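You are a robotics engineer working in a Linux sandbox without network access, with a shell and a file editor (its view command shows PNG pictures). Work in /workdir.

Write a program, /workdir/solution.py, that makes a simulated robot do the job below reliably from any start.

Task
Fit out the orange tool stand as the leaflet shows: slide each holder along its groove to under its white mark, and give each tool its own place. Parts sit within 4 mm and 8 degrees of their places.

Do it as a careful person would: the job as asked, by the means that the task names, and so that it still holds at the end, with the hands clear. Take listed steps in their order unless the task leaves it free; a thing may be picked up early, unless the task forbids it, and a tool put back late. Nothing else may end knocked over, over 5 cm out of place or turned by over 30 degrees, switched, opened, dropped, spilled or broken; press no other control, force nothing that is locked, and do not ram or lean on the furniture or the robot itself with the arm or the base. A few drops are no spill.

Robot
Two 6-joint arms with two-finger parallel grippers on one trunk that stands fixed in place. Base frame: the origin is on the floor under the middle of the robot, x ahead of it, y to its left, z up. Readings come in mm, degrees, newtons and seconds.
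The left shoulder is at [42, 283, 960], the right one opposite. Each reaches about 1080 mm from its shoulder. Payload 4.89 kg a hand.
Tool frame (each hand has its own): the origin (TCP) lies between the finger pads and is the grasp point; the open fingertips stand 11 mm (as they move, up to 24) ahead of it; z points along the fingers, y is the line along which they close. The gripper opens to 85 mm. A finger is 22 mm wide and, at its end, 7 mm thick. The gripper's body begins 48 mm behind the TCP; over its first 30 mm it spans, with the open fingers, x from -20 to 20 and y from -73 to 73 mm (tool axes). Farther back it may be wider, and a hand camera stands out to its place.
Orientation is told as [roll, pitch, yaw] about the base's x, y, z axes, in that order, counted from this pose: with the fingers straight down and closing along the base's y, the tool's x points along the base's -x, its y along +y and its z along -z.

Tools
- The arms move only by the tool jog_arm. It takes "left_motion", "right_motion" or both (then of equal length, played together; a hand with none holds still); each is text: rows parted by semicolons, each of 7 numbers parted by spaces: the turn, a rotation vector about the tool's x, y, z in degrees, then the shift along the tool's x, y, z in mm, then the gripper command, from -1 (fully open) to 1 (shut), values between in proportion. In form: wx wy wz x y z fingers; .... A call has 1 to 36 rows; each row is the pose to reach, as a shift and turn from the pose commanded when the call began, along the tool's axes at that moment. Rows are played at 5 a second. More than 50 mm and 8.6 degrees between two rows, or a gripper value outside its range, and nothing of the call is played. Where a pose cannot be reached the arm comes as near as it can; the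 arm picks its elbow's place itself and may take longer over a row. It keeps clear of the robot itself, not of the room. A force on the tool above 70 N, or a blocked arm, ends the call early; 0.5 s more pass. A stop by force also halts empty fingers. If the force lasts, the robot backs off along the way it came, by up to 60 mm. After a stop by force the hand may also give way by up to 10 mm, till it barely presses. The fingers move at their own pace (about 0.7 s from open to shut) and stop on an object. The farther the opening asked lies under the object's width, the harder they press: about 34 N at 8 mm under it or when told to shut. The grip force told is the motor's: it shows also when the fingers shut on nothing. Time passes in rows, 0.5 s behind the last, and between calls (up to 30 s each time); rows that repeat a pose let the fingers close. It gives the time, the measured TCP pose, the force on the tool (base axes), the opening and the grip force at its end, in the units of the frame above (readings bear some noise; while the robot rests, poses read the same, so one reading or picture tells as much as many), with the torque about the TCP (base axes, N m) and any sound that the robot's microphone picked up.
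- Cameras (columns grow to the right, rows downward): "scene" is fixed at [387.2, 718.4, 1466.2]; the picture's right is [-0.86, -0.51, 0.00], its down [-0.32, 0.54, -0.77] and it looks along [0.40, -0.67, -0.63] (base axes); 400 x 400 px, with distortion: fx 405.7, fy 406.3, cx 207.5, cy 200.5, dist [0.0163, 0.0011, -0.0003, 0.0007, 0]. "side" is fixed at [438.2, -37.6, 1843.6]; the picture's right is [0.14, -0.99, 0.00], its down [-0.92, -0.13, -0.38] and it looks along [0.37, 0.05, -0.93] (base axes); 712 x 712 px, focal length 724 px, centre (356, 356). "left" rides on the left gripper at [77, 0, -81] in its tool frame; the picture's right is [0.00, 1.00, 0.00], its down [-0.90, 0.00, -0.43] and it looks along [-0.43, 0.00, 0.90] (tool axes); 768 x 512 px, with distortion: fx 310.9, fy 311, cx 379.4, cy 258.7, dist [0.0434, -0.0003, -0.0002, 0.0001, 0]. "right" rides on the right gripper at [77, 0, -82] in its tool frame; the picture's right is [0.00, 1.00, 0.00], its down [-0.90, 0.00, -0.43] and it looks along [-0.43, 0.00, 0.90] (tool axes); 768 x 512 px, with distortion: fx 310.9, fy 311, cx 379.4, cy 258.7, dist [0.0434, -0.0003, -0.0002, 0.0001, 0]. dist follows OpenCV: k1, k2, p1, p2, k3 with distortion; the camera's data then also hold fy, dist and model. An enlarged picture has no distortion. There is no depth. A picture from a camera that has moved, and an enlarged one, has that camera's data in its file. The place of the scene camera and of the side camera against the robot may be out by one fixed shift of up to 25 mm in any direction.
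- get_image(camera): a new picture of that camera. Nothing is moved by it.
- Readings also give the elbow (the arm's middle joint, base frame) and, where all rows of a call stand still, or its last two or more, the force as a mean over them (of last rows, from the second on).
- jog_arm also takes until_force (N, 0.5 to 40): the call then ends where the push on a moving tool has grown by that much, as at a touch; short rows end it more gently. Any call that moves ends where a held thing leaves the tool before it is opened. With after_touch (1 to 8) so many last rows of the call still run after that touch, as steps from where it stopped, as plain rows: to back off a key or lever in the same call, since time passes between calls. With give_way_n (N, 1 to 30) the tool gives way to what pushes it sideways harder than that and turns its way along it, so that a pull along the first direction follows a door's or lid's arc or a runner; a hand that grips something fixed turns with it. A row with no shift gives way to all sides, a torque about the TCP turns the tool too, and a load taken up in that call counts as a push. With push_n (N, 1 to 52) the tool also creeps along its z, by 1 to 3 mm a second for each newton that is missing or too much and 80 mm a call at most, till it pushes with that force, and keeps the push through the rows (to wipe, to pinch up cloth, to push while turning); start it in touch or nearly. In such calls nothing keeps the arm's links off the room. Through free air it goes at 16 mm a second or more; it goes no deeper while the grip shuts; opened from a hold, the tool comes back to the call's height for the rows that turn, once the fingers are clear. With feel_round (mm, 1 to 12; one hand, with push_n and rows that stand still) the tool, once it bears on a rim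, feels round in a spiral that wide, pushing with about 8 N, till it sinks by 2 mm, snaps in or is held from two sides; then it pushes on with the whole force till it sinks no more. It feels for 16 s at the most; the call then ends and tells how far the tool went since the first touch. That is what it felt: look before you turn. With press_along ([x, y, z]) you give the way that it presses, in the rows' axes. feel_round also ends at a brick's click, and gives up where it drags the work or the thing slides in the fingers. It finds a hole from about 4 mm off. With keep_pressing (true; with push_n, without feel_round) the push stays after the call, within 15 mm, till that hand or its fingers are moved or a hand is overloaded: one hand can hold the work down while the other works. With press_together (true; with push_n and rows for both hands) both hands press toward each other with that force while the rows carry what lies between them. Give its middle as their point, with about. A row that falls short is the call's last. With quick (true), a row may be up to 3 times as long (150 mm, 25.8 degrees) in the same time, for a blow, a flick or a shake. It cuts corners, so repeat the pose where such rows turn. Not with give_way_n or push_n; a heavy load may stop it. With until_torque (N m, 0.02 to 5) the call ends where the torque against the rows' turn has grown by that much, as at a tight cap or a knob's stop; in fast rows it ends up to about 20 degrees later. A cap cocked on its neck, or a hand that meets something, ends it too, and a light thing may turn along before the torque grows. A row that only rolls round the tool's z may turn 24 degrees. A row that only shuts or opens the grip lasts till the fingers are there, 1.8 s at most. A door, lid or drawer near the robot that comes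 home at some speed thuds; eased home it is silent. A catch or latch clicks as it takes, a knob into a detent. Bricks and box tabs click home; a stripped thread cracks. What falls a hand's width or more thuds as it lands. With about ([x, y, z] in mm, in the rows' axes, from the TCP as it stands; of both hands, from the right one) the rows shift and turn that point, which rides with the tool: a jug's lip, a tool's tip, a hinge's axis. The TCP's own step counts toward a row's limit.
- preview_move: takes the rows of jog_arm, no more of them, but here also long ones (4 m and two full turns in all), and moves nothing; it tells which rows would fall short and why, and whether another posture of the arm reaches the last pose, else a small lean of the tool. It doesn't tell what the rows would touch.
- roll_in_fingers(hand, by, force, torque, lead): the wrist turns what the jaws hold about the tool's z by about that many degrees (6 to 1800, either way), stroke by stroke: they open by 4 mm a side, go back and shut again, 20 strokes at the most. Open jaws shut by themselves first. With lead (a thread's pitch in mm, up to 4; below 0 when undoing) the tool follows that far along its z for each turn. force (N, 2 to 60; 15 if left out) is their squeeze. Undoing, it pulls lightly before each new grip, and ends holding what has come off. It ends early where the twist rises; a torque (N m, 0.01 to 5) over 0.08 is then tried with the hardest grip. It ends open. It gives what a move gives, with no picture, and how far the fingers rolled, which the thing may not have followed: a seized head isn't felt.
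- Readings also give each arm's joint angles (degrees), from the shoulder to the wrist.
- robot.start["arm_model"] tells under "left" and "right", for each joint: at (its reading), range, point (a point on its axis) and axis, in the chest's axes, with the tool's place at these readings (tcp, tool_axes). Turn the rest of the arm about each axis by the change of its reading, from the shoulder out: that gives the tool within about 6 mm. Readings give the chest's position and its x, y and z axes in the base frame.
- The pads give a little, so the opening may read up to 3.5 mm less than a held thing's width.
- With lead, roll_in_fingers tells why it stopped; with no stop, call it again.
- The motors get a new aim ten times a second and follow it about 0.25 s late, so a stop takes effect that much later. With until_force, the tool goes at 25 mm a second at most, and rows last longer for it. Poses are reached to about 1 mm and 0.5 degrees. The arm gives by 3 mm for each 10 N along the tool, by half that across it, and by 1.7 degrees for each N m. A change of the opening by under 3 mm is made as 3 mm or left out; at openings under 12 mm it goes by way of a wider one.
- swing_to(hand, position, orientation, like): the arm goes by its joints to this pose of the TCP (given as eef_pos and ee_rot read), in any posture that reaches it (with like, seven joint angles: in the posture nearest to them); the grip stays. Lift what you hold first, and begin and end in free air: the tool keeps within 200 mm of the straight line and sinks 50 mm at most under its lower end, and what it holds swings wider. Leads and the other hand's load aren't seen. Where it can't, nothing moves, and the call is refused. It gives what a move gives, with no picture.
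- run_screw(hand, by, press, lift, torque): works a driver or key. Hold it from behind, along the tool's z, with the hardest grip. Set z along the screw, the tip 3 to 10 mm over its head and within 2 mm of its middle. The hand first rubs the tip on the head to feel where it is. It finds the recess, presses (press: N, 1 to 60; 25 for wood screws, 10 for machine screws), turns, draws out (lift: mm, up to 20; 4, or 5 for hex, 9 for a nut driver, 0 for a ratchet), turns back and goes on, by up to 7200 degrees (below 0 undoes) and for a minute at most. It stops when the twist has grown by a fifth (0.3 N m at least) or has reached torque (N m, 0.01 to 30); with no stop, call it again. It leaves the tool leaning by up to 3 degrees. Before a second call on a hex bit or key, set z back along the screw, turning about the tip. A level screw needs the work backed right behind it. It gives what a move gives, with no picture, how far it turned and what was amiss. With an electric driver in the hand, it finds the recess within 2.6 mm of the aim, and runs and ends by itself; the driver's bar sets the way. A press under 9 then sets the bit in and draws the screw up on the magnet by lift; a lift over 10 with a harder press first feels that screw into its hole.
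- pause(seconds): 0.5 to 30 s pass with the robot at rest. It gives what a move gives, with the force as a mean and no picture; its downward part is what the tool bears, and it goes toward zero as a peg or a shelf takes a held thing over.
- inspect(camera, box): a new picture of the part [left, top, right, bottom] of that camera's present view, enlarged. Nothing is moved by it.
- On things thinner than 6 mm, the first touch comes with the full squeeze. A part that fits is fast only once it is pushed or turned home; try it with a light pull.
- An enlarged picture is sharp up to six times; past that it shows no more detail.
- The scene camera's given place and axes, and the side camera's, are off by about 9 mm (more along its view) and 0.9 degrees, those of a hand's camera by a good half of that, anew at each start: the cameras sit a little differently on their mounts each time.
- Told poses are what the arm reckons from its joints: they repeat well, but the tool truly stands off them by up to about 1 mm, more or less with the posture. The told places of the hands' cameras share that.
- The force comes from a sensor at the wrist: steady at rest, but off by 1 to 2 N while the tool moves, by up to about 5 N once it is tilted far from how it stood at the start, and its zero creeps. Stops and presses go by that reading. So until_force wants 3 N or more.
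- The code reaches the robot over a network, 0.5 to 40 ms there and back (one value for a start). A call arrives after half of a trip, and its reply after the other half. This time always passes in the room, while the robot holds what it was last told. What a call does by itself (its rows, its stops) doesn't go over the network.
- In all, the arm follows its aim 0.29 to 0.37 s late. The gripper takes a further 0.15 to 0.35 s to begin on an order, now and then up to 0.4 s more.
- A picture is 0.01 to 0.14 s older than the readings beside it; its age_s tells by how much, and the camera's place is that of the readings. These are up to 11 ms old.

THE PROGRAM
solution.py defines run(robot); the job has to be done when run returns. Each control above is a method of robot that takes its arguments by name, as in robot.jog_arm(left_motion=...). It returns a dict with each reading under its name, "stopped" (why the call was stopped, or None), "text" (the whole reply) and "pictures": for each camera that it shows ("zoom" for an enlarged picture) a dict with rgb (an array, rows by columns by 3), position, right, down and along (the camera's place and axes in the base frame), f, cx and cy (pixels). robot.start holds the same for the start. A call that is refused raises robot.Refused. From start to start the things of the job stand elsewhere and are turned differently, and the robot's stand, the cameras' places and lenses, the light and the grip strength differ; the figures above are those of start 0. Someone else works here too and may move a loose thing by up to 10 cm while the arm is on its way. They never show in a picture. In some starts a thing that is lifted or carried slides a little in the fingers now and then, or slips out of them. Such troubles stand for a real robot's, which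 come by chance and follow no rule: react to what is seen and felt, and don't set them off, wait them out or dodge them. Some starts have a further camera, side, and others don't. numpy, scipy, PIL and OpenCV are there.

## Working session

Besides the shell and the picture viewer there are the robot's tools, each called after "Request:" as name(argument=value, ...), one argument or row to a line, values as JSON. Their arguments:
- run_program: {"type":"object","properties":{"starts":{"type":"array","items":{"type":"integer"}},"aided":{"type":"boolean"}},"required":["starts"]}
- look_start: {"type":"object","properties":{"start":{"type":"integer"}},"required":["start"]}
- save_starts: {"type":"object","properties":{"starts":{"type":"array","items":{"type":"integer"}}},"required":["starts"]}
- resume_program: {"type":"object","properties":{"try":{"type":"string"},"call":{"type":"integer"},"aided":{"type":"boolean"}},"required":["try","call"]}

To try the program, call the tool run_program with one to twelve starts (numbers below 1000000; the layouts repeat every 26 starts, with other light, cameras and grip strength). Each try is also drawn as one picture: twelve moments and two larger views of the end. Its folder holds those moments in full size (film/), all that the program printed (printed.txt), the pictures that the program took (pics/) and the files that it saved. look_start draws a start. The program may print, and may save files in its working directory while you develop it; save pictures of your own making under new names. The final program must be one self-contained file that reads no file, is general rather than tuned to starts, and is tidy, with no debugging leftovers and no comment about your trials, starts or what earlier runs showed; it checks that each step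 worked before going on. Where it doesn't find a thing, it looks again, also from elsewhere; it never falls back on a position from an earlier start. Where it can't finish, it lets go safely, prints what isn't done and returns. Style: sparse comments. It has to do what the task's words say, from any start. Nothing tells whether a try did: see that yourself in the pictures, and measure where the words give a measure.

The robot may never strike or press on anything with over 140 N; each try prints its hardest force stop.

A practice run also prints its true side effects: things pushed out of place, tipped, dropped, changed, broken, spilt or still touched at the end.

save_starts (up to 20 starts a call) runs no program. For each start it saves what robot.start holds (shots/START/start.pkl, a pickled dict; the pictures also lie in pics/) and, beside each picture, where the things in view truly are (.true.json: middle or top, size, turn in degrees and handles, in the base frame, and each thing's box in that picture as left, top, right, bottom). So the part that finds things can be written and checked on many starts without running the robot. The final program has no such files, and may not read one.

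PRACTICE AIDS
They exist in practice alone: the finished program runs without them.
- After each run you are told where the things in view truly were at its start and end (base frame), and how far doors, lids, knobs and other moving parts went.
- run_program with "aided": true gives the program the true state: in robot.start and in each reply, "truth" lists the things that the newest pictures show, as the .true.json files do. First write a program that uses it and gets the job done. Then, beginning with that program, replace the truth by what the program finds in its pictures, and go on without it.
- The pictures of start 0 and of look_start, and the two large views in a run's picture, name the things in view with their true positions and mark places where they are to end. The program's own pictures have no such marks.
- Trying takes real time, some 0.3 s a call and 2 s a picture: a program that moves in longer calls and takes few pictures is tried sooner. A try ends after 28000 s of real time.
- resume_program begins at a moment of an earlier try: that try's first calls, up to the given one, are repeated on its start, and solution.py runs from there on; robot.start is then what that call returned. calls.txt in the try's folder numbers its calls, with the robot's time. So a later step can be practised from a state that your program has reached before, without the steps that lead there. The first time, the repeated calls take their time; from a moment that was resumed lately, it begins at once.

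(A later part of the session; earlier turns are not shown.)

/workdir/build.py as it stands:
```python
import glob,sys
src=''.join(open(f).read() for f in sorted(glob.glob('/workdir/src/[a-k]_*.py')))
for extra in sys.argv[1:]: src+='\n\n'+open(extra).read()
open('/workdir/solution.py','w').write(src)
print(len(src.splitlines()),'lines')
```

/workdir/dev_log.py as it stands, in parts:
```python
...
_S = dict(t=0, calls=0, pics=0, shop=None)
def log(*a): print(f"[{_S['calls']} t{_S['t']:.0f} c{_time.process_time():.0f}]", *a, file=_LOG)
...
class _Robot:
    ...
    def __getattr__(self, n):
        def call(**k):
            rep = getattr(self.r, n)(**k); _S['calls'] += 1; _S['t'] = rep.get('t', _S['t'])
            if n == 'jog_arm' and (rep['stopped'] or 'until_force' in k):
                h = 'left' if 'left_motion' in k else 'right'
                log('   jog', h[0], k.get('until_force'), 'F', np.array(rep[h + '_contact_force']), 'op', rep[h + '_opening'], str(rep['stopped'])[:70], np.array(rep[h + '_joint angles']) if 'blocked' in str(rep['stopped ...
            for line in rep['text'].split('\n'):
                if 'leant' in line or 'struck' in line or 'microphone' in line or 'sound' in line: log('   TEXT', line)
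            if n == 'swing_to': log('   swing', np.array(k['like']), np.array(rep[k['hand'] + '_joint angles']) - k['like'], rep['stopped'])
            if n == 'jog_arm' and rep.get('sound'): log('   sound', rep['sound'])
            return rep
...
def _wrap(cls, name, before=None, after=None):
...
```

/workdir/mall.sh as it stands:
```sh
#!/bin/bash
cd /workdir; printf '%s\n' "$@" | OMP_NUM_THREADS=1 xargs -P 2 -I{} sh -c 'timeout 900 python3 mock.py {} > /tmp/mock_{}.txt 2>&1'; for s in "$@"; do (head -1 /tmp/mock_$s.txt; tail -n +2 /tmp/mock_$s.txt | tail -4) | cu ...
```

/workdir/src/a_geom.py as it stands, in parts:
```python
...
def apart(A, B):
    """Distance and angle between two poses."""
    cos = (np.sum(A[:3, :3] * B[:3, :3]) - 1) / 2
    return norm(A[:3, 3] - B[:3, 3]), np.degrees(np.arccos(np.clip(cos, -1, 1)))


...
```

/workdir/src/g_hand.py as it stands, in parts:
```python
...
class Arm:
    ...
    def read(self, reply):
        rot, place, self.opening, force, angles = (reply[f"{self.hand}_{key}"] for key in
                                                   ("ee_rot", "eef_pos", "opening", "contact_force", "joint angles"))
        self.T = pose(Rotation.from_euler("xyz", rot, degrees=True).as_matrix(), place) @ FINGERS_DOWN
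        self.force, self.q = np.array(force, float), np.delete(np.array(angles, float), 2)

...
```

Request:
run_program(
  starts=[6,7,8,10,11,12],
)

```text
start 6: the program ran to its end; ended at 1133 s after 518 calls; force stops 0; side effects: none; picture: runs/032_start6/film.png
truly, at the start (base frame, mm): beech tool rack middle [739.0, 344.0, 766.0], turned -86.0 degrees; walnut centre rack middle [704.0, 225.0, 766.0], turned 169.0 degrees; slatwall peg middle [787.0, -61.0, 763.0], turned -88.0 degrees; slatwall peg middle [669.0, -30.0, 763.0], turned -105.0 degrees; black slatwall pocket middle [661.0, -200.0, 766.0], turned 145.0 degrees; red bradawl middle [687.0, 36.0, 751.0], turned -87.0 degrees; green scriber middle [763.0, 152.0, 751.0], turned -91.0 degrees; blue file middle [739.0, 89.0, 751.0], turned -91.0 degrees; silver cone centre middle [952.0, 209.0, 780.0], turned 169.0 degrees; black cup centre middle [946.0, 374.0, 779.0], turned 170.0 degrees; gold ring centre middle [793.0, 451.0, 777.0], turned 103.0 degrees; small sanding disc middle [783.0, -365.0, 795.0], turned -90.0 degrees; yellow tape roll middle [894.0, -310.0, 752.0], turned -83.0 degrees; small cork block middle [732.0, -305.0, 754.0], turned -19.0 degrees
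truly, at the end (base frame, mm): beech tool rack middle [859.0, 159.0, 933.0], turned -90.0 degrees; walnut centre rack middle [859.0, 34.0, 855.0], turned -90.0 degrees; slatwall peg middle [850.0, -177.0, 933.0], turned -90.0 degrees; slatwall peg middle [850.0, -75.0, 933.0], turned -90.0 degrees; black slatwall pocket middle [859.0, -126.0, 777.0], turned -90.0 degrees; red bradawl middle [848.0, 198.0, 936.0], turned 90.0 degrees; green scriber middle [849.0, 159.0, 929.0], turned 90.0 degrees; blue file middle [850.0, 120.0, 924.0], turned 119.0 degrees; silver cone centre middle [851.0, 71.0, 857.0], turned -148.0 degrees; black cup centre middle [850.0, 34.0, 857.0], turned 103.0 degrees; gold ring centre middle [851.0, -4.0, 855.0], turned 106.0 degrees; small sanding disc middle [866.0, -76.0, 916.0], turned -92.0 degrees; yellow tape roll middle [860.0, -177.0, 903.0], turned -89.0 degrees; small cork block middle [857.0, -125.0, 789.0], turned -91.0 degrees

start 7: the program ran to its end; ended at 1031 s after 483 calls; force stops 0; side effects: none; picture: runs/032_start7/film.png
truly, at the start (base frame, mm): beech tool rack middle [692.0, 292.0, 766.0], turned -24.0 degrees; walnut centre rack middle [717.0, 439.0, 766.0], turned -81.0 degrees; slatwall peg middle [679.0, 18.0, 763.0], turned -89.0 degrees; slatwall peg middle [686.0, -116.0, 763.0], turned -88.0 degrees; black slatwall pocket middle [795.0, -51.0, 766.0], turned -91.0 degrees; red bradawl middle [692.0, 73.0, 751.0], turned -88.0 degrees; green scriber middle [744.0, 195.0, 751.0], turned -89.0 degrees; blue file middle [727.0, 140.0, 751.0], turned -90.0 degrees; silver cone centre middle [640.0, 433.0, 780.0], turned -39.0 degrees; black cup centre middle [836.0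, 61.0, 779.0], turned 134.0 degrees; gold ring centre middle [796.0, 553.0, 777.0], turned -11.0 degrees; small sanding disc middle [783.0, -315.0, 795.0], turned -90.0 degrees; yellow tape roll middle [689.0, -242.0, 752.0], turned -5.0 degrees; small cork block middle [900.0, -242.0, 754.0], turned 24.0 degrees
truly, at the end (base frame, mm): beech tool rack middle [859.0, 210.0, 933.0], turned -90.0 degrees; walnut centre rack middle [859.0, 87.0, 855.0], turned -90.0 degrees; slatwall peg middle [850.0, -128.0, 933.0], turned -90.0 degrees; slatwall peg middle [850.0, -25.0, 933.0], turned -90.0 degrees; black slatwall pocket middle [859.0, -75.0, 777.0], turned -90.0 degrees; red bradawl middle [848.0, 249.0, 936.0], turned 90.0 degrees; green scriber middle [849.0, 210.0, 929.0], turned 90.0 degrees; blue file middle [851.0, 173.0, 924.0], turned 151.0 degrees; silver cone centre middle [850.0, 124.0, 857.0], turned -130.0 degrees; black cup centre middle [850.0, 87.0, 857.0], turned -25.0 degrees; gold ring centre middle [850.0, 48.0, 855.0], turned -45.0 degrees; small sanding disc middle [866.0, -26.0, 916.0], turned 96.0 degrees; yellow tape roll middle [858.0, -128.0, 903.0], turned -91.0 degrees; small cork block middle [856.0, -74.0, 789.0], turned 91.0 degrees

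start 8: the program ran to its end; ended at 992 s after 475 calls; force stops 0; side effects: none; picture: runs/032_start8/film.png
truly, at the start (base frame, mm): beech tool rack middle [743.0, 252.0, 766.0], turned -72.0 degrees; walnut centre rack middle [625.0, 243.0, 766.0], turned 111.0 degrees; slatwall peg middle [684.0, -83.0, 763.0], turned -66.0 degrees; slatwall peg middle [664.0, -194.0, 763.0], turned -72.0 degrees; black slatwall pocket middle [834.0, -110.0, 766.0], turned 157.0 degrees; red bradawl middle [754.0, -17.0, 751.0], turned -87.0 degrees; green scriber middle [714.0, 112.0, 751.0], turned -73.0 degrees; blue file middle [744.0, 43.0, 751.0], turned -89.0 degrees; silver cone centre middle [692.0, 401.0, 780.0], turned -136.0 degrees; black cup centre middle [1069.0, 143.0, 779.0], turned 73.0 degrees; gold ring centre middle [967.0, 378.0, 777.0], turned -86.0 degrees; small sanding disc middle [783.0, -415.0, 795.0], turned -90.0 degrees; yellow tape roll middle [930.0, -375.0, 752.0], turned 168.0 degrees; small cork block middle [805.0, -323.0, 754.0], turned -25.0 degrees
truly, at the end (base frame, mm): beech tool rack middle [859.0, 110.0, 933.0], turned -90.0 degrees; walnut centre rack middle [859.0, -15.0, 855.0], turned -90.0 degrees; slatwall peg middle [850.0, -124.0, 933.0], turned -90.0 degrees; slatwall peg middle [850.0, -227.0, 933.0], turned -90.0 degrees; black slatwall pocket middle [859.0, -176.0, 777.0], turned -90.0 degrees; red bradawl middle [849.0, 149.0, 936.0], turned 92.0 degrees; green scriber middle [849.0, 111.0, 929.0], turned 89.0 degrees; blue file middle [850.0, 73.0, 924.0], turned 90.0 degrees; silver cone centre middle [850.0, 24.0, 857.0], turned 142.0 degrees; black cup centre middle [850.0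, -14.0, 857.0], turned 38.0 degrees; gold ring centre middle [851.0, -52.0, 855.0], turned -120.0 degrees; small sanding disc middle [866.0, -123.0, 916.0], turned -96.0 degrees; yellow tape roll middle [858.0, -230.0, 902.0], turned 96.0 degrees; small cork block middle [856.0, -176.0, 789.0], turned -91.0 degrees

start 10: the program ran to its end; ended at 959 s after 472 calls; force stops 0; side effects: none; picture: runs/032_start10/film.png
truly, at the start (base frame, mm): beech tool rack middle [712.0, 280.0, 766.0], turned 170.0 degrees; walnut centre rack middle [1022.0, 205.0, 766.0], turned -173.0 degrees; slatwall peg middle [760.0, -89.0, 763.0], turned -72.0 degrees; slatwall peg middle [666.0, -86.0, 763.0], turned -84.0 degrees; black slatwall pocket middle [686.0, -275.0, 766.0], turned -153.0 degrees; red bradawl middle [719.0, -11.0, 751.0], turned -93.0 degrees; green scriber middle [752.0, 96.0, 751.0], turned -90.0 degrees; blue file middle [724.0, 44.0, 751.0], turned -90.0 degrees; silver cone centre middle [744.0, 382.0, 780.0], turned -34.0 degrees; black cup centre middle [1041.0, 271.0, 779.0], turned 54.0 degrees; gold ring centre middle [779.0, 145.0, 782.0], turned -112.0 degrees; small sanding disc middle [783.0, -415.0, 795.0], turned -90.0 degrees; yellow tape roll middle [663.0, -376.0, 752.0], turned -97.0 degrees; small cork block middle [856.0, -315.0, 754.0], turned 4.0 degrees; walnut segment middle [660.0, 464.0, 751.0], turned -87.0 degrees; walnut segment middle [718.0, 464.0, 751.0], turned -91.0 degrees
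truly, at the end (base frame, mm): beech tool rack middle [859.0, 110.0, 933.0], turned -90.0 degrees; walnut centre rack middle [859.0, -15.0, 855.0], turned -90.0 degrees; slatwall peg middle [850.0, -227.0, 933.0], turned -90.0 degrees; slatwall peg middle [850.0, -124.0, 933.0], turned -90.0 degrees; black slatwall pocket middle [859.0, -174.0, 777.0], turned -90.0 degrees; red bradawl middle [849.0, 149.0, 936.0], turned 90.0 degrees; green scriber middle [849.0, 112.0, 929.0], turned 89.0 degrees; blue file middle [849.0, 72.0, 924.0], turned 89.0 degrees; silver cone centre middle [850.0, 23.0, 857.0], turned -129.0 degrees; black cup centre middle [850.0, -15.0, 857.0], turned 52.0 degrees; gold ring centre middle [851.0, -53.0, 855.0], turned -121.0 degrees; small sanding disc middle [866.0, -124.0, 916.0], turned -96.0 degrees; yellow tape roll middle [860.0, -229.0, 902.0], turned 91.0 degrees; small cork block middle [857.0, -174.0, 789.0], turned 90.0 degrees

start 11: the program ran to its end; ended at 1041 s after 480 calls; force stops 0; side effects: none; picture: runs/032_start11/film.png
truly, at the start (base frame, mm): beech tool rack middle [1050.0, 280.0, 766.0], turned 122.0 degrees; walnut centre rack middle [690.0, 352.0, 766.0], turned 38.0 degrees; slatwall peg middle [785.0, -173.0, 763.0], turned -82.0 degrees; slatwall peg middle [808.0, -109.0, 763.0], turned -104.0 degrees; black slatwall pocket middle [685.0, -229.0, 766.0], turned -19.0 degrees; red bradawl middle [686.0, -29.0, 751.0], turned -91.0 degrees; green scriber middle [715.0, 123.0, 751.0], turned -88.0 degrees; blue file middle [737.0, 52.0, 751.0], turned -77.0 degrees; silver cone centre middle [707.0, 221.0, 780.0], turned -141.0 degrees; black cup centre middle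 [627.0, 182.0, 779.0], turned 164.0 degrees; gold ring centre middle [854.0, 63.0, 777.0], turned 138.0 degrees; small sanding disc middle [783.0, -415.0, 795.0], turned -90.0 degrees; yellow tape roll middle [665.0, -384.0, 752.0], turned -53.0 degrees; small cork block middle [846.0, -341.0, 754.0], turned 15.0 degrees
truly, at the end (base frame, mm): beech tool rack middle [859.0, 111.0, 933.0], turned -90.0 degrees; walnut centre rack middle [859.0, -14.0, 855.0], turned -90.0 degrees; slatwall peg middle [850.0, -228.0, 933.0], turned -90.0 degrees; slatwall peg middle [850.0, -125.0, 933.0], turned -90.0 degrees; black slatwall pocket middle [859.0, -175.0, 777.0], turned -90.0 degrees; red bradawl middle [849.0, 149.0, 936.0], turned 90.0 degrees; green scriber middle [849.0, 113.0, 929.0], turned 90.0 degrees; blue file middle [849.0, 73.0, 924.0], turned 90.0 degrees; silver cone centre middle [850.0, 23.0, 857.0], turned -169.0 degrees; black cup centre middle [850.0, -15.0, 857.0], turned 132.0 degrees; gold ring centre middle [851.0, -52.0, 855.0], turned 146.0 degrees; small sanding disc middle [865.0, -126.0, 916.0], turned 96.0 degrees; yellow tape roll middle [858.0, -228.0, 903.0], turned 91.0 degrees; small cork block middle [857.0, -175.0, 789.0], turned -90.0 degrees

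start 12: the program ran to its end; ended at 904 s after 429 calls; force stops 0; side effects: none; picture: runs/032_start12/film.png
truly, at the start (base frame, mm): beech tool rack middle [804.0, 385.0, 766.0], turned -90.0 degrees; walnut centre rack middle [721.0, 417.0, 766.0], turned -75.0 degrees; slatwall peg middle [748.0, 5.0, 763.0], turned -93.0 degrees; slatwall peg middle [751.0, -122.0, 763.0], turned -77.0 degrees; black slatwall pocket middle [961.0, -243.0, 766.0], turned 121.0 degrees; red bradawl middle [814.0, 87.0, 751.0], turned -86.0 degrees; green scriber middle [769.0, 200.0, 751.0], turned -90.0 degrees; blue file middle [756.0, 142.0, 751.0], turned -89.0 degrees; silver cone centre middle [1047.0, 352.0, 780.0], turned 167.0 degrees; black cup centre middle [957.0, 370.0, 779.0], turned -72.0 degrees; gold ring centre middle [748.0, 256.0, 777.0], turned 177.0 degrees; small sanding disc middle [833.0, -315.0, 795.0], turned -90.0 degrees; yellow tape roll middle [740.0, -216.0, 752.0], turned -26.0 degrees; small cork block middle [857.0, -195.0, 754.0], turned -14.0 degrees
truly, at the end (base frame, mm): beech tool rack middle [909.0, 210.0, 933.0], turned -90.0 degrees; walnut centre rack middle [909.0, 84.0, 855.0], turned -90.0 degrees; slatwall peg middle [900.0, -24.0, 933.0], turned -90.0 degrees; slatwall peg middle [900.0, -129.0, 933.0], turned -90.0 degrees; black slatwall pocket middle [909.0, -76.0, 777.0], turned -90.0 degrees; red bradawl middle [900.0, 249.0, 936.0], turned 90.0 degrees; green scriber middle [900.0, 210.0, 929.0], turned 90.0 degrees; blue file middle [900.0, 173.0, 924.0], turned 150.0 degrees; silver cone centre middle [901.0, 121.0, 857.0], turned 154.0 degrees; black cup centre middle [900.0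, 84.0, 857.0], turned -57.0 degrees; gold ring centre middle [901.0, 47.0, 855.0], turned 172.0 degrees; small sanding disc middle [916.0, -25.0, 916.0], turned 109.0 degrees; yellow tape roll middle [909.0, -129.0, 903.0], turned 91.0 degrees; small cork block middle [906.0, -76.0, 789.0], turned 91.0 degrees
```

```bash
cd /workdir; for s in 6 7 8 10 11 12; do echo "== $s"; cat runs/032_start$s/printed.txt | head; grep "  ! \|handover\|swing\|seek\|found\|TEXT\|set_down\|sound" runs/032_start$s/log.txt | cut -c1-170; done
```

```text
== 6
[41 t119 c48]  set_down
[42 t130 c49]   ! set_down the tape left the fingers
[42 t130 c49]   ! do the tape left the fingers
[42 t130 c49]  seek tape
[46 t136 c50]  found tape [ 877.57 -322.57  751.64] [   0.      0.     -3.17   -0.72 -321.47   12.22]
[56 t153 c61]  set_down
[57 t165 c62]   ! set_down the tape left the fingers
[57 t165 c62]   ! do the tape left the fingers
[57 t165 c62]  seek tape
[61 t170 c63]  found tape [ 850.27 -378.44  752.01] [   0.      0.      1.09  -27.92 -377.38   12.59]
[114 t271 c72]  set_down
[348 t758 c106]   ! grasp the outer peg left the fingers
[348 t758 c106]   ! take the outer peg left the fingers
[348 t758 c106]   ! do the outer peg left the fingers
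[348 t758 c106]  seek outer peg
[352 t767 c108]  found outer peg [ 778.21 -106.5   752.04] [  83.41  -35.47  -23.02  -63.59 -101.5    16.46]
[361 t809 c129]   ! grasp the outer peg left the fingers
[361 t809 c129]   ! take the outer peg left the fingers
[361 t809 c129]   ! do the outer peg left the fingers
[361 t809 c129]  seek outer peg
[365 t815 c131]  found outer peg [773.42 -95.52 752.15] [ 82.2  -39.53 -26.24 -68.24 -93.57  16.98]
[376 t858 c151]  set_down
[417 t947 c155]   ! grasp the fingers missed the tape
[417 t947 c155]   ! take the fingers missed the tape
[417 t947 c155]   ! do the fingers missed the tape
[421 t958 c157]   ! confirm the tape has moved
[421 t958 c157]   ! take the tape has moved
[421 t958 c157]   ! do the tape has moved
[433 t985 c160]   ! bring the tape left the fingers
[433 t985 c160]   ! do the tape left the fingers
[435 t987 c160]  seek tape
[439 t992 c161]  found tape [1016.95 -290.1   751.86] [   0.      0.      1.1   138.61 -288.77   12.43]
== 7
[47 t140 c46]  set_down
[101 t252 c52]   ! confirm the walnut rack has moved
[101 t252 c52]   ! take the walnut rack has moved
[101 t252 c52]   ! do the walnut rack has moved
[112 t273 c70]  set_down
[184 t446 c91]  set_down
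[453 t988 c121]    swing [ 25.62  57.06   0.    74.39  98.35 -16.   -64.3 ] [-0.02  0.04  0.    0.01  0.15  0.    0.2 ] None
[465 t1008 c122]    swing [  28.09   53.64    0.     77.07  112.96   16.   -126.84] [ 0.01 -0.04  0.   -0.07 -0.56 -0.2  -0.46] None
== 8
[43 t123 c51]  set_down
[52 t152 c56]   ! confirm the pocket has moved
[52 t152 c56]   ! take the pocket has moved
[52 t152 c56]   ! do the pocket has moved
[162 t389 c83]  set_down
[197 t460 c87]   ! grasp the silver centre left the fingers
[197 t460 c87]   ! take the silver centre left the fingers
[197 t460 c87]   ! do the silver centre left the fingers
[199 t464 c87]  seek silver centre
[207 t478 c90]  found silver centre [692.11 401.42 780.1 ] [   0.      0.      0.73 -185.93  451.53    0.64]
[313 t696 c104]   ! bring the wrist did not swing over
[313 t696 c104]   ! do the wrist did not swing over
[314 t696 c106]  set_down
== 10
[50 t134 c50]  set_down
[112 t256 c59]  set_down
[128 t287 c82]  set_down
[144 t337 c88]  set_down
[247 t548 c106]   ! confirm the beech rack has moved
[247 t548 c106]   ! take the beech rack has moved
[247 t548 c106]   ! do the beech rack has moved
== 11
[52 t150 c48]  set_down
[69 t191 c53]  set_down
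[80 t224 c54]   ! confirm the pocket has moved
[80 t224 c54]   ! take the pocket has moved
[80 t224 c54]   ! do the pocket has moved
[171 t423 c94]  set_down
[253 t604 c106]  set_down
== 12
[46 t139 c48]  set_down
[64 t183 c51]  set_down
```

View /workdir/runs/032_start12/film.png

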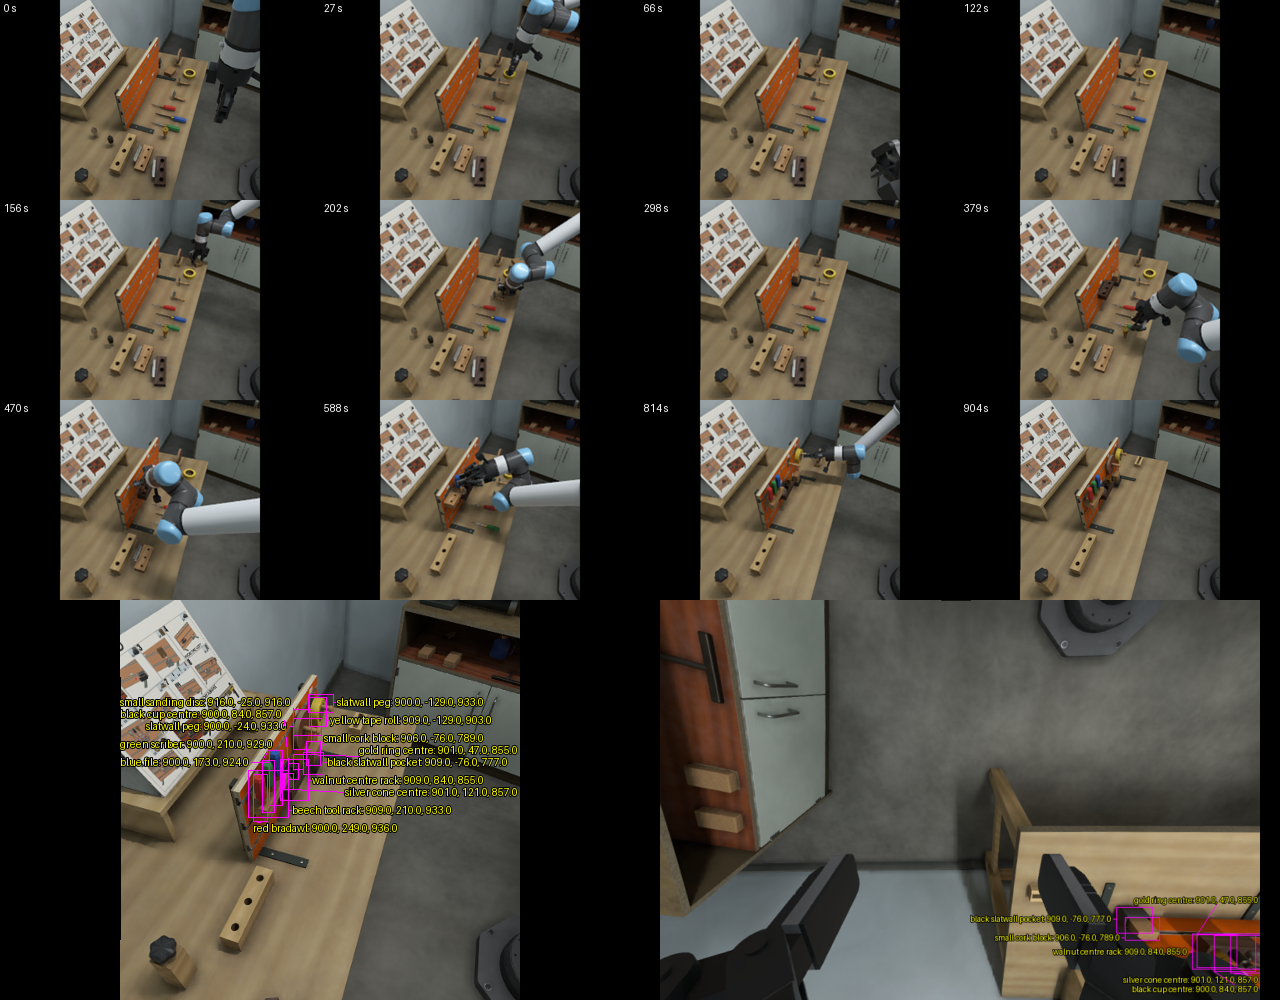

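```bash
cd /workdir; cat src/d_parts.py
```

```text
# ---------------------------------------------------------------- the parts
# A holder's frame has the stand's axes when it hangs, and starts at the lower edge of its back plate.

NECK, PEG_HEIGHT, HOLE_DEPTH, HOLE_PITCH = 35.8, 14.0, -27.5, 38.0
SPARE, THIN = 14.0, 6.0


def hung(name, y):
    """A holder's pose in the stand's frame when it hangs in its groove."""
    return shift(0, y, MARKS[name][1] - NECK - 0.65) @ turn(EY, -1.45)


def tongue(width):
    y = (-width / 2, width / 2)
    return [box((-1.6, 0), y, (0, NECK + 1.6)), box((-1.6, 7.9), y, (NECK, NECK + 1.6)), box((6.3, 7.9), y, (NECK, 51.5))]


def rack_shape(height, bore):
    holes = [(ring(bore, z) + (HOLE_DEPTH, y, 0), normal)
             for y in (-HOLE_PITCH, 0, HOLE_PITCH) for z, normal in ((height, EZ), (0, -EZ))]
    return Shape([box((-45.6, -1.6), (-56, 56), (0, height)), *tongue(70)], holes)


def pocket_shape():
    body = Solid(np.vstack([outline((-43.6, -1.6), (-31, 31), z, 4) for z in (0, 31.7)]))
    return Shape([body, *tongue(50)], [(outline((-41.2, -4), (-28.6, 28.6), 31.7, 1.6), EZ)])


def peg_shape():
    axis = shift(0, 0, PEG_HEIGHT) @ turn(EY, -90)
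    return Shape([lathe((6.5, 1.6), (6.5, 54), frame=axis), lathe((6.5, 52), (8.5, 54), (8.5, 59), (5, 61.8), frame=axis),
                  *tongue(34)], spacing=2)


def centre_shape(*head):
    return Shape([lathe((5, 0), (6, 1.5), (7, 40))] + [lathe(*profile) for profile in head], spacing=2)


def tool_shape(*shaft):
    handle = lathe((8, 11.2), (12.3, 20), (12.3, 66), (8.5, 74), sides=6)
    return Shape([handle, lathe((7.75, 0), (7.75, 11.2)), lathe(*shaft, sides=12)])


def cork_shape(radius=3.0):
    inner = np.array([14, 25, 33]) - radius
    signs = np.array(list(itertools.product((-1, 1), repeat=3)))
    bulge = unit(np.array([p for p in itertools.product((0, 0.45, 1), repeat=3) if max(p) == 1]))
    body = Solid(np.vstack([sign * (inner + radius * bulge) for sign in signs]))
    ridges = [(np.array([a, b]) * inner + radius * unit(a + b), unit(a + b))
              for a, b in itertools.combinations(signs, 2) if a @ b == 1]
    return Shape([body], ridges)


def ring_shape(outer, inner, thickness):
    z = thickness / 2
    return Shape([lathe((outer, -z), (outer, z), sides=36)], [(ring(inner, z), EZ), (ring(inner, -z), -EZ)])


def spins(count, *flips):
    """The turns about z, and the half turns about other axes, that leave a part as it was."""
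    turns = [turn(EZ, 360 * k / count) for k in range(count)]
    return np.array(turns + [T @ turn(axis, 180) for axis in flips for T in turns])


class Model:
    """A kind of part. paint is its colour against the bench's and the spread of that, seen at the core points.
    It is laid out with the direction down downward, if propped in a stand then so far over the bench.
    A grip is a middle, a closing axis, a width and a cost. walls is the shape of a hollow part as fingers meet it."""

    def __init__(self, shape, paint, core, down, grips, symmetries=spins(1), propped=0, walls=None):
        self.shape, self.paint, self.core, self.grips = shape, np.array(paint), np.array(core, float), grips
        self.symmetries, self.balls, self.walls = symmetries, shape.balls(), walls or shape
        self.round, self.propped = len(symmetries) >= 24, propped
        self.rests = self.resting_poses(down)
        self.rests[0][2, 3] += propped

    def resting_poses(self, down):
        """The poses in which it can stay on the bench with its core over the origin, the usual one first."""
        planes = ConvexHull(self.shape.extent).equations
        middle = np.average(self.balls[:, :3], axis=0, weights=self.balls[:, 3] ** 2)
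        feet = middle - (planes @ np.r_[middle, 1])[:, None] * planes[:, :3]
        steady = planes[(feet @ planes[:, :3].T + planes[:, 3]).max(axis=1) < 0.3, :3]
        downs = [min(steady, key=lambda normal: angle(normal, down)) if np.max(steady @ down) > 0.99 else down]
        for normal in steady:
            if np.max(self.symmetries[:, :3, :3] @ normal @ np.transpose(downs)) < 0.96:
                downs.append(normal)
        turns = [swing(normal, -EZ) for normal in downs]
        return [shift(*-apply(T, self.core).mean(axis=0)[:2], -apply(T, self.shape.extent)[:, 2].min()) @ T for T in turns]

    def outlines(self):
        """For each of DIRECTIONS, evenly picked edge points that show from there, and the edges' directions."""
        rows = []
        for direction in DIRECTIONS:
            index = self.shape.visible(self.shape.middle + 300 * direction)
            length = np.cumsum(self.shape.weight[index] * norm(np.cross(self.shape.along[index], direction)))
            rows.append(index[np.searchsorted(length, (np.arange(40) + 0.5) / 40 * length[-1])])
        return self.shape.points[rows].astype(np.float32), self.shape.along[rows].astype(np.float32)

    def grasps(self):
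        """Tool poses in the part's frame, one of each symmetric set, with their widths and costs."""
        rows, known = [], set()
        x, z = np.meshgrid(np.arange(-10, 11, 2.0), np.arange(-35, 0, 2.0))
        for middle, axis, width, cost in self.grips:
            pads = np.array([np.c_[x.ravel(), np.full(x.size, y), z.ravel() + fingertip(width)] for y in (-width / 2, width / 2)])
            hand = np.vstack([gripper(width + 4), gripper(width + SPARE), moved(shift(0, 0, -20), gripper(width + SPARE))])
            for tilt, spin, depth in itertools.product(range(0, 360, 15), (0, 180), (1, 4, 7.5, 12, 17)):
                T = shift(middle) @ swing(EY, axis) @ turn(EY, tilt) @ turn(EZ, spin) @ shift(0, 0, depth - fingertip(width))
                key = min(map(tuple, (self.symmetries @ T)[:, :3].reshape(-1, 12).round(2)))
                touch = min(self.walls.distance(apply(T, pads)) < 1.5, key=sum)
                if key not in known and sum(touch) > 17 and np.min(self.walls.distance(apply(T, hand[:, :3])) - hand[:, 3]) > 0.5:
                    weak = 60 / sum(touch) + (5 / z.ravel()[touch].mean()) ** 4
                    rows.append((T, width, cost + weak + 4 * (1 - self.in_sight(inv(T), width)) ** 2))
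                known.add(key)
        return tuple(map(np.array, zip(*rows)))

    def lifting_costs(self):
        """The grasps' costs, raised for those that do not come from above when the part rests as usual."""
        grasps, _, own = self.grasps
        down = -self.rests[0][2, :3] @ self.symmetries[:, :3, :3]
        steep = np.max(grasps[:, :3, 2] @ down.T - np.abs(grasps[:, :3, 1] @ down.T), axis=1)
        return own + 12 * np.maximum(0.6 - steep, 0)

    def in_sight(self, hold, width):
        """The share of the part's outline that the camera of the hand that holds it sees."""
        eye = CAMERA[:3, 3]
        side = np.argmax(DIRECTIONS @ (apply(inv(hold), eye) - self.shape.middle))
        points = apply(hold, self.outlines[0][side])
        local = apply(inv(CAMERA), points)
        seen = np.all(np.abs(local[:, :2]) < local[:, 2:] * (1.15, 0.75), axis=1) & ~behind(gripper(width)[:-3], eye, points)
        return np.mean(seen & ~self.shape.hides(apply(inv(hold), eye), self.outlines[0][side]))


def directions(count):
    z, a = np.linspace(-1, 1, 2 * count + 1)[1::2], 2.39996 * np.arange(count)
    return np.c_[np.sqrt(1 - z * z) * np.cos(a), np.sqrt(1 - z * z) * np.sin(a), z]


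DIRECTIONS = directions(120)


def rack_model(height, bore, paint):
    grips = [((-23.6, side * y, height / 2), EX, 44, 0) for y in (47, 51) for side in (-1, 1)]
    grips += [((-30, y, height / 2), EZ, height, 1) for y in (-44, -19, 19, 44)]
    grips += [((-0.8, 0, 40), EY, 70, 3), ((-18.85, 0, height - 2), EX, 53.5, 2)]
    grips += [((7.1, y, 47), EX, 1.6, 8) for y in (-30, 0, 30)]
    return Model(rack_shape(height, bore), paint, [(-30, y, 12) for y in (-47, -19, 19, 47)], -EZ, grips)


def pocket_model(paint):
    sides = [box((x, x + 2.4), (-31, 31), (0, 31.7)) for x in (-43.6, -4)] + [box((-43.6, -1.6), (y, y + 2.4), (0, 31.7)) for y in (-31, 28.6)]
    grips = [((-25, 0, 18), EY, 62, 0), ((-21.8, 0, 15), EX, 43.6, 1), ((-17.85, 0, 30), EX, 51.5, 2)]
    grips += [((-42.4, y, 27), EX, 2.4, 6) for y in (-14, 0, 14)] + [((-25, y, 27), EY, 2.4, 6) for y in (-29.8, 29.8)]
    return Model(pocket_shape(), paint, [(-24, y, 16) for y in (-15, 0, 15)], -EZ, grips,
                 walls=plain(*sides, *tongue(50), box((-43.6, -1.6), (-31, 31), (0, 4))))


def centre_model(paint, width, levels, *head):
    grips = [((0, 0, z), EY, width, 0) for z in levels] + [((0, 0, 24), EY, 13.2, 1)]
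    return Model(centre_shape(*head), paint, [(0, 0, 50), (0, 0, 60)], -EZ, grips, spins(24))


def tool_model(paint, *shaft):
    grips = [((0, 0, z), EX, 24.6, 0) for z in (36, 50)]
    return Model(tool_shape(*shaft), paint, [(0, 0, z) for z in (25, 40, 55)], -EY, grips, spins(6))


def models():
    wood = (0, 0.085, 0.075), (0.3, 0.035, 0.04)
    return {
        "red tool": tool_model([(-0.8, 0.92, -0.15), (0.4, 0.25, 0.12)], (2, 0), (2, -50), (0.3, -60)),
        "green tool": tool_model([(0, -0.7, 0.2), (0.35, 0.2, 0.15)], (2.25, 0), (2.25, -65), (0.3, -75)),
        "blue tool": tool_model([(-0.35, -0.52, -0.78), (0.35, 0.15, 0.15)], (3, 0), (1.6, -85)),
        "tape": Model(ring_shape(38, 25, 24), [(0.1, 0, 0.5), (0.5, 0.08, 0.25)], ring(31.5, 0, 8), -EZ,
                      [((0, 0, 0), EY, 76, 0)], spins(24, EX)),
        "disc": Model(ring_shape(50, 13, 12), [(-0.8, 0.25, 0.04), (0.5, 0.15, 0.08)], ring(35, 0, 8), -EX,
                      [((0, y, 0), EZ, 12, 0) for y in (28, 33)], spins(24), 5.5),
        "gold centre": centre_model([(-0.35, 0.16, 0.7), (0.45, 0.14, 0.25)], 24.8, (63,), [(10.4, 40), (10.4, 60)],
                                    [(10.4, 58), (12.4, 60), (12.4, 70)], [(2, 70), (0.3, 75)]),
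        "walnut rack": rack_model(27.7, 7.6, [(-0.8, 0.07, -0.11), (0.4, 0.06, 0.08)]),
        "pocket": pocket_model([(-0.7, -0.13, -0.22), (0.4, 0.08, 0.12)]),
        "beech rack": rack_model(21.7, 4.5, wood),
        "cork block": Model(cork_shape(), wood,
                            [(0, y, z) for y in (-10, 10) for z in (-15, 15)], -EX,
                            [((0, 0, z), axis, width, 0) for z in (5, 19) for axis, width in ((EY, 50), (EX, 28))]
                            + [((0, 0, 0), EZ, 66, 0)], spins(2, EX)),
        "black centre": centre_model([(-1.2, -0.04, -0.11), (0.45, 0.08, 0.1)], 21.8, (54,),
                                     [(10.9, 40), (10.9, 63.7), (8, 67)], [(8, 66), (8, 74)], [(2, 74), (0.3, 79)]),
        "silver centre": centre_model([(-0.43, -0.03, -0.09), (0.25, 0.07, 0.09)], 24, (50, 56), [(12, 40), (12, 60), (0.3, 80)]),
        "peg": Model(peg_shape(), wood, [(x, 0, PEG_HEIGHT) for x in (-22, -36, -50)], -EZ,
                     [((-30, 0, PEG_HEIGHT), axis, 13, 0) for axis in (EY, EZ)] + [((-0.8, 0, 28), EY, 34, 2)])}


class Part(Body):
    def __init__(self, name, model):
        super().__init__(name, model.shape)
        self.model, self.placed, self.last_seen, self.tenants = model, False, None, []

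    @property
    def contents(self):
        return [part for part in self.tenants if part.placed]

    @property
    def upright(self):
        """Whether it rests firmly in its usual way."""
        return not self.model.propped and np.max(self.T[2, :3] @ self.model.symmetries[:, :3, :3] @ self.model.rests[0][2, :3]) > 0.99

    def move(self, T):
        for part in self.contents:
            part.T = T @ inv(self.T) @ part.T
        self.T = T

    @property
    def middle(self):
        return apply(self.T, self.shape.middle)

    def off(self, T):
        """How far it is from a pose, in mm and degrees, whichever way round it may be."""
        degrees = min(apart(self.T @ S, T)[1] for S in self.model.symmetries)
        if len(self.model.symmetries) >= 6:
            degrees = min(angle(self.T[:3, :3] @ S[:3, 2], T[:3, 2]) for S in self.model.symmetries)
        return norm(self.middle - apply(T, self.shape.middle)), degrees
```

```bash
cd /workdir; cat lg.sh; ./lg.sh runs/032_start6 33 66 | cut -c1-200; echo ......; ./lg.sh runs/032_start6 340 380 | cut -c1-200; echo .....;  ./lg.sh runs/032_start6 410 450 | cut -c1-200
```

```text
#!/bin/bash
# lg.sh run from to [exclude]
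awk -v a=$2 -v b=$3 '{n=substr($1,2)+0; if($1~/^\[/ && n>=a && n<=b) print}' runs/$1/log.txt | grep -v "${4:-zzzz}" | grep -v "   ! take\|   ! confirm\|jog . 6 F.*None" | sed 's/| t:.*//; s/stopped in row \([0-9]*\) ([a-z ]*): the force.*/stop \1/; s/stopped in row \([0-9]*\) ([a-z ]*)/stop \1/; s/ t[0-9]* c[0-9]*\]//; s/  */ /g; s/\[ /[/g' | cut -c1-140
......
.....awk: fatal: cannot open file `runs/runs/032_start6/log.txt' for reading: No such file or directory
awk: fatal: cannot open file `runs/runs/032_start6/log.txt' for reading: No such file or directory
awk: fatal: cannot open file `runs/runs/032_start6/log.txt' for reading: No such file or directory
```

```bash
cd /workdir; ./lg.sh runs/032_start8 190 210 | cut -c1-200; ./lg.sh runs/032_start8 305 335 | cut -c1-200; sed -n 310,318p runs/032_start8/calls.txt | cut -c1-400
```

```text
310 687.3 s jog_arm
311 688.8 s jog_arm
312 690.3 s jog_arm
313 695.9 s jog_arm
314 695.9 s inspect
315 702.4 s jog_arm
316 703.9 s jog_arm
317 703.9 s inspect
318 706.6 s jog_armawk: fatal: cannot open file `runs/runs/032_start8/log.txt' for reading: No such file or directory
awk: fatal: cannot open file `runs/runs/032_start8/log.txt' for reading: No such file or directory
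```

```bash
cd /workdir; ./lg.sh 032_start6 33 66; echo ......; ./lg.sh 032_start6 340 380; echo .....;  ./lg.sh 032_start6 410 450
```

```text
[33 look 14 r
[33 find tape 0.61
[33 confirm tape [-0.6 -0.63 -0.42 -0.07 0.2 0.19] 0.85
[40 grasped right 74.4 [0.4 -0.4 -0.2]
[40 held 74.4 [0.4 -0.4 -0.2]
[41 look 15 r
[41 hold [0.08 0.28 0.23 0.58 0.03 0.88] 2 0.86 best 0.86/158
[41 set_down
[42 jog r None F [0.2 -1.2 -0.2] op 65.1 stop 5: the held thing left the tool; the comma 
[42 ! set_down the tape left the fingers
[42 ! do the tape left the fingers
[42 DO pocket
[42 seek tape
[44 look 16 r
[44 find tape 0.76
[46 look 17 r
[46 find tape 0.64
[46 found tape [877.57 -322.57 751.64] [0. 0. -3.17 -0.72 -321.47 12.22]
[46 take tape right cost 0.7 w 76 z [0. 0. -1.] x [-0.67 0.75 0. ]
[48 look 18 r
[48 find tape 0.60
[48 confirm tape [-0.67 -0.58 -0.59 -0.21 0.09 -0.13] 0.87
[55 grasped right 75.7 [0.1 -0.8 -1.3]
[55 held 75.7 [0.1 -0.8 -1.3]
[56 look 19 r
[56 hold [0.32 0.01 0.14 -0.81 0.07 0.61] 2 0.86 best 0.86/161
[56 set_down
[57 jog r None F [0. -0.8 0. ] op 65.1 stop 7: the held thing left the tool; the comma 
[57 ! set_down the tape left the fingers
[57 ! do the tape left the fingers
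[57 DO pocket
[57 seek tape
[59 look 20 r
[59 find tape 0.73
[61 look 21 r
[61 find tape 0.63
[61 found tape [850.27 -378.44 752.01] [0. 0. 1.09 -27.92 -377.38 12.59]
[61 take pocket right cost 3.6 w 62.0 z [-0.29 -0.41 -0.87] x [0.5 0.71 -0.5 ]
[63 look 22 r
[63 find pocket 0.68
[63 confirm pocket [-0.01 0.46 0.15 0.88 0.05 -1.12] 0.74
......
[341 look 72 r
[341 find inner peg 0.81
[341 confirm outer peg [0.09 -0.46 0.18 0.1 -0.02 1.18] 0.84
[348 jog r None F [1.1 0.7 -0.8] op 2.0 stop 4: the held thing left the tool; the comma 
[348 ! grasp the outer peg left the fingers
[348 ! do the outer peg left the fingers
[348 DO outer peg
[348 seek outer peg
[350 look 73 r
[350 find inner peg 0.67
[352 look 74 r
[352 find inner peg 0.67
[352 found outer peg [778.21 -106.5 752.04] [83.41 -35.47 -23.02 -63.59 -101.5 16.46]
[352 take outer peg left cost 21.0 w 13 z [0.12 -0.11 -0.99] x [0.75 -0.64 0.16]
[355 look 75 l
[355 find inner peg 0.60
[355 confirm outer peg [0.11 0.23 0.33 -1.2 0.68 -0.59] 0.79
[361 jog l None F [-1.9 0.9 -0.2] op 1.5 stop 3: the held thing left the tool; the comman 
[361 ! grasp the outer peg left the fingers
[361 ! do the outer peg left the fingers
[361 DO outer peg
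[361 seek outer peg
[363 look 76 l
[363 find inner peg 0.58
[365 look 77 l
[365 find inner peg 0.64
[365 found outer peg [773.42 -95.52 752.15] [82.2 -39.53 -26.24 -68.24 -93.57 16.98]
[365 take outer peg right cost 21.0 w 13 z [0.1 -0.06 -0.99] x [0.69 -0.71 0.11]
[368 look 78 r
[368 find inner peg 0.58
[368 confirm outer peg [0.03 -0.1 -0.29 0.5 0.1 0.84] 0.84
[375 grasped right 12.8 [0.4 -0.2 -2.1]
[375 held 12.8 [0.4 -0.2 -2.1]
[376 look 79 r
[376 hold [-2.35 0.33 -0.13 -0.09 -0.65 -0.48] 2 0.89 best 0.89/158
[376 set_down
[379 look 80 r
[379 hold [-0.01 0.32 0.09 0.16 -0.23 -0.04] 2 0.85 best 0.85/156
[380 jog r 5 F [1. 0.1 0.4] op 12.8 None 
.....
[410 look 87 r
[410 find tape 0.82
[410 confirm tape [0.17 0.09 0.2 0.41 -0.16 -0.21] 0.90
[417 ! grasp the fingers missed the tape
[417 ! do the fingers missed the tape
[417 DO tape
[419 look 88 r
[419 board [-0.75 0.38 0.53] 0.70/632
[419 holder outer peg 1.4 1 0.82 best 0.82/177
[419 check outer peg [-0. 1.44 0. ] [1.44 0. ] 0.82/177
[419 take tape right cost 2.3 w 76 z [-0.23 0.13 -0.97] x [0.85 -0.46 -0.26]
[421 look 89 r
[421 find tape 0.55
[421 ! do the tape has moved
[421 DO tape
[423 look 90 r
[423 board [-0.65 0.21 0.37] 0.70/631
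[423 holder outer peg 1.3 1 0.76 best 0.76/164
[423 check outer peg [-0. 1.32 0. ] [1.32 0. ] 0.76/164
[423 take tape right cost 2.3 w 76 z [0.22 0.14 -0.96] x [-0.84 -0.48 -0.26]
[425 look 91 r
[425 find tape 0.55
[425 confirm tape [-0.17 -0.69 -0.2 0.27 0.04 0.12] 0.83
[432 grasped right 72.4 [0.1 0.2 -1.6]
[432 held 72.4 [0.1 0.2 -1.6]
[432 bring
[433 jog r None F [1.2 0.8 1. ] op 64.9 stop 19: the held thing left the tool; the comm 
[433 ! bring the tape left the fingers
[433 ! do the tape left the fingers
[433 DO tape
[435 look 92 r
[435 board [-0.34 0.43 0.19] 0.77/465
[435 holder outer peg 1.6 1 0.82 best 0.82/176
[435 check outer peg [-0. 1.6 0. ] [1.6 0. ] 0.82/176
[435 seek tape
[437 look 93 r
[437 find tape 0.64
[439 look 94 r
[439 find tape 0.67
[439 found tape [1016.95 -290.1 751.86] [0. 0. 1.1 138.61 -288.77 12.43]
[439 take tape right cost 2.7 w 76 z [0.34 0.62 -0.71] x [0.34 0.62 0.71]
[441 look 95 r
[441 find tape 0.70
[441 confirm tape [0.52 -0.06 -0.96 -0.14 -0.49 0.23] 0.83
[448 grasped right 75.7 [-0.9 0.5 -1.7]
[448 held 75.7 [-0.9 0.5 -1.7]
[448 bring
[449 at z [0.72 0.35 -0.59] x [-0.69 0.36 -0.63]
[450 look 96 r
[450 hold [-0.41 0.68 0.05 -1.2 -0.05 1.1 ] 2 0.76 best 0.76/130
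[450 board [-0.59 0.1 0.3 ] 0.76/875
[450 holder outer peg None 1 0.00 best 0.00/0
[450 board [-0.59 0.1 0.3 ] 0.76/875
```

```bash
cd /workdir; ./lg.sh 032_start8 190 210; echo ....; ./lg.sh 032_start8 305 335
```

```text
[190 look 44 l
[190 find silver centre 0.79
[190 confirm silver centre [-0.19 0.1 0.82 0.46 -0.5 0.47] 0.80
[197 jog l None F [0.5 -0.4 -1.4] op 12.8 stop 4: the held thing left the tool; the comman 
[197 ! grasp the silver centre left the fingers
[197 ! do the silver centre left the fingers
[197 DO silver centre
[199 look 45 l
[199 board [-0.55 0.02 0.77] 0.74/396
[199 holder walnut rack 0.6 1 0.89 best 0.89/165
[199 check walnut rack [-0. 0.56 0. ] [0.56 0. ] 0.89/165
[199 seek silver centre
[201 look 46 l
[201 find silver centre 0.30
[203 look 47 l
[203 find silver centre 0.27
[205 look 48 l
[205 find silver centre 0.30
[207 look 49 l
[207 find silver centre 0.46
[207 found silver centre [692.11 401.42 780.1 ] [0. 0. 0.73 -185.93 451.53 0.64]
[207 take silver centre left cost 3.7 w 24.0 z [0.61 0.36 -0.71] x [0.61 0.36 0.71]
[209 look 50 l
[209 find silver centre 0.73
[209 confirm silver centre [-0.01 0.14 0.04 -0.16 -0.24 -0.03] 0.77
....
[305 look 66 l
[305 find red tool 0.70
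[305 confirm red tool [0.36 -0.17 0.1 -0.42 -0.3 -0.49] 0.78
[312 grasped left 24.8 [0.9 0.1 -1.5]
[312 held 24.8 [0.9 0.1 -1.5]
[312 bring
[313 ! bring the wrist did not swing over
[313 ! do the wrist did not swing over
[314 look 67 l
[314 hold [0.79 -0.43 0.31 -0.48 0.34 0.15] 2 0.74 best 0.74/120
[314 set_down
[317 look 68 l
[317 hold [0. 0.46 -0.42 -0.18 0.07 -0.39] 2 0.78 best 0.78/122
[318 jog l 5 F [1. 0.1 -0.7] op 24.8 None 
[319 jog l 3 F [0.7 0.1 0. ] op 24.8 stop 13
[319 let_go red tool [-210.54 193.98 11.6 ]
[321 put red tool [670.36 150.08 750.12] [-32.07 94.16 74.85 -210.48 193.73 10.65]
[321 DO red tool
[323 look 69 l
[323 board [-0.27 -0.3 0.55] 0.71/588
[323 holder beech rack 0.4 1 0.83 best 0.83/156
[323 check beech rack [-0. 0.39 0. ] [0.39 0. ] 0.83/156
[323 take red tool left cost 3.2 w 24.6 z [0. -0. -1.] x [-0.38 -0.92 0. ]
[326 look 70 l
[326 find red tool 0.61
[326 confirm red tool [-0.5 0.02 -0.22 0.04 0.04 1.02] 0.76
[333 grasped left 24.8 [1.2 -0.5 -1.5]
[333 held 24.8 [1.2 -0.5 -1.5]
[333 bring
[334 at z [0.86 -0.5 0.03] x [0.03 -0. -1. ]
[335 look 71 l
[335 hold [0.17 -2.91 -0.85 -1.74 -0.22 2.78] 2 0.76 best 0.79/128
[335 board [0.06 -0.15 0.26] 0.80/298
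[335 holder beech rack -0.0 1 0.80 best 0.80/40
```

```bash
cd /workdir; python3 - <<'EOF'
s=open('dev_log.py').read()
a="            rep = getattr(self.r, n)(**k); _S['calls'] += 1;"
b="""            try: rep = getattr(self.r, n)(**k)
            except self.r.Refused as e:
                log('   REFUSED', n, str(e)[:300], k if n == 'swing_to' else ''); raise
            _S['calls'] += 1;"""
assert a in s
s=s.replace(a,b)
s+="""
_wrap(Arm, 'arrived', None, lambda k, r, arm, reply, T: None if r or reply['stopped'] else log('   SHORT', np.array(apart(T, arm.T)), arm.q, reply['text'][:300].replace('\\n', ' | ')))
"""
open('dev_log.py','w').write(s)
EOF
python3 build.py dev_log.py; ./mall.sh 14 2>&1 | tail -5
```

```text
2254 lines
14 42s sim440 calls223 cork:r1 >[-222 -172] pocket:r4 cork:r2 walnut:l2 push gold:l2 black:l5 silver:l6 beech:l2 push blue:l2 green:l3 red:l3 inner:r5 outer:r5 tape:r2 disc:r2 push  LEFT []
```

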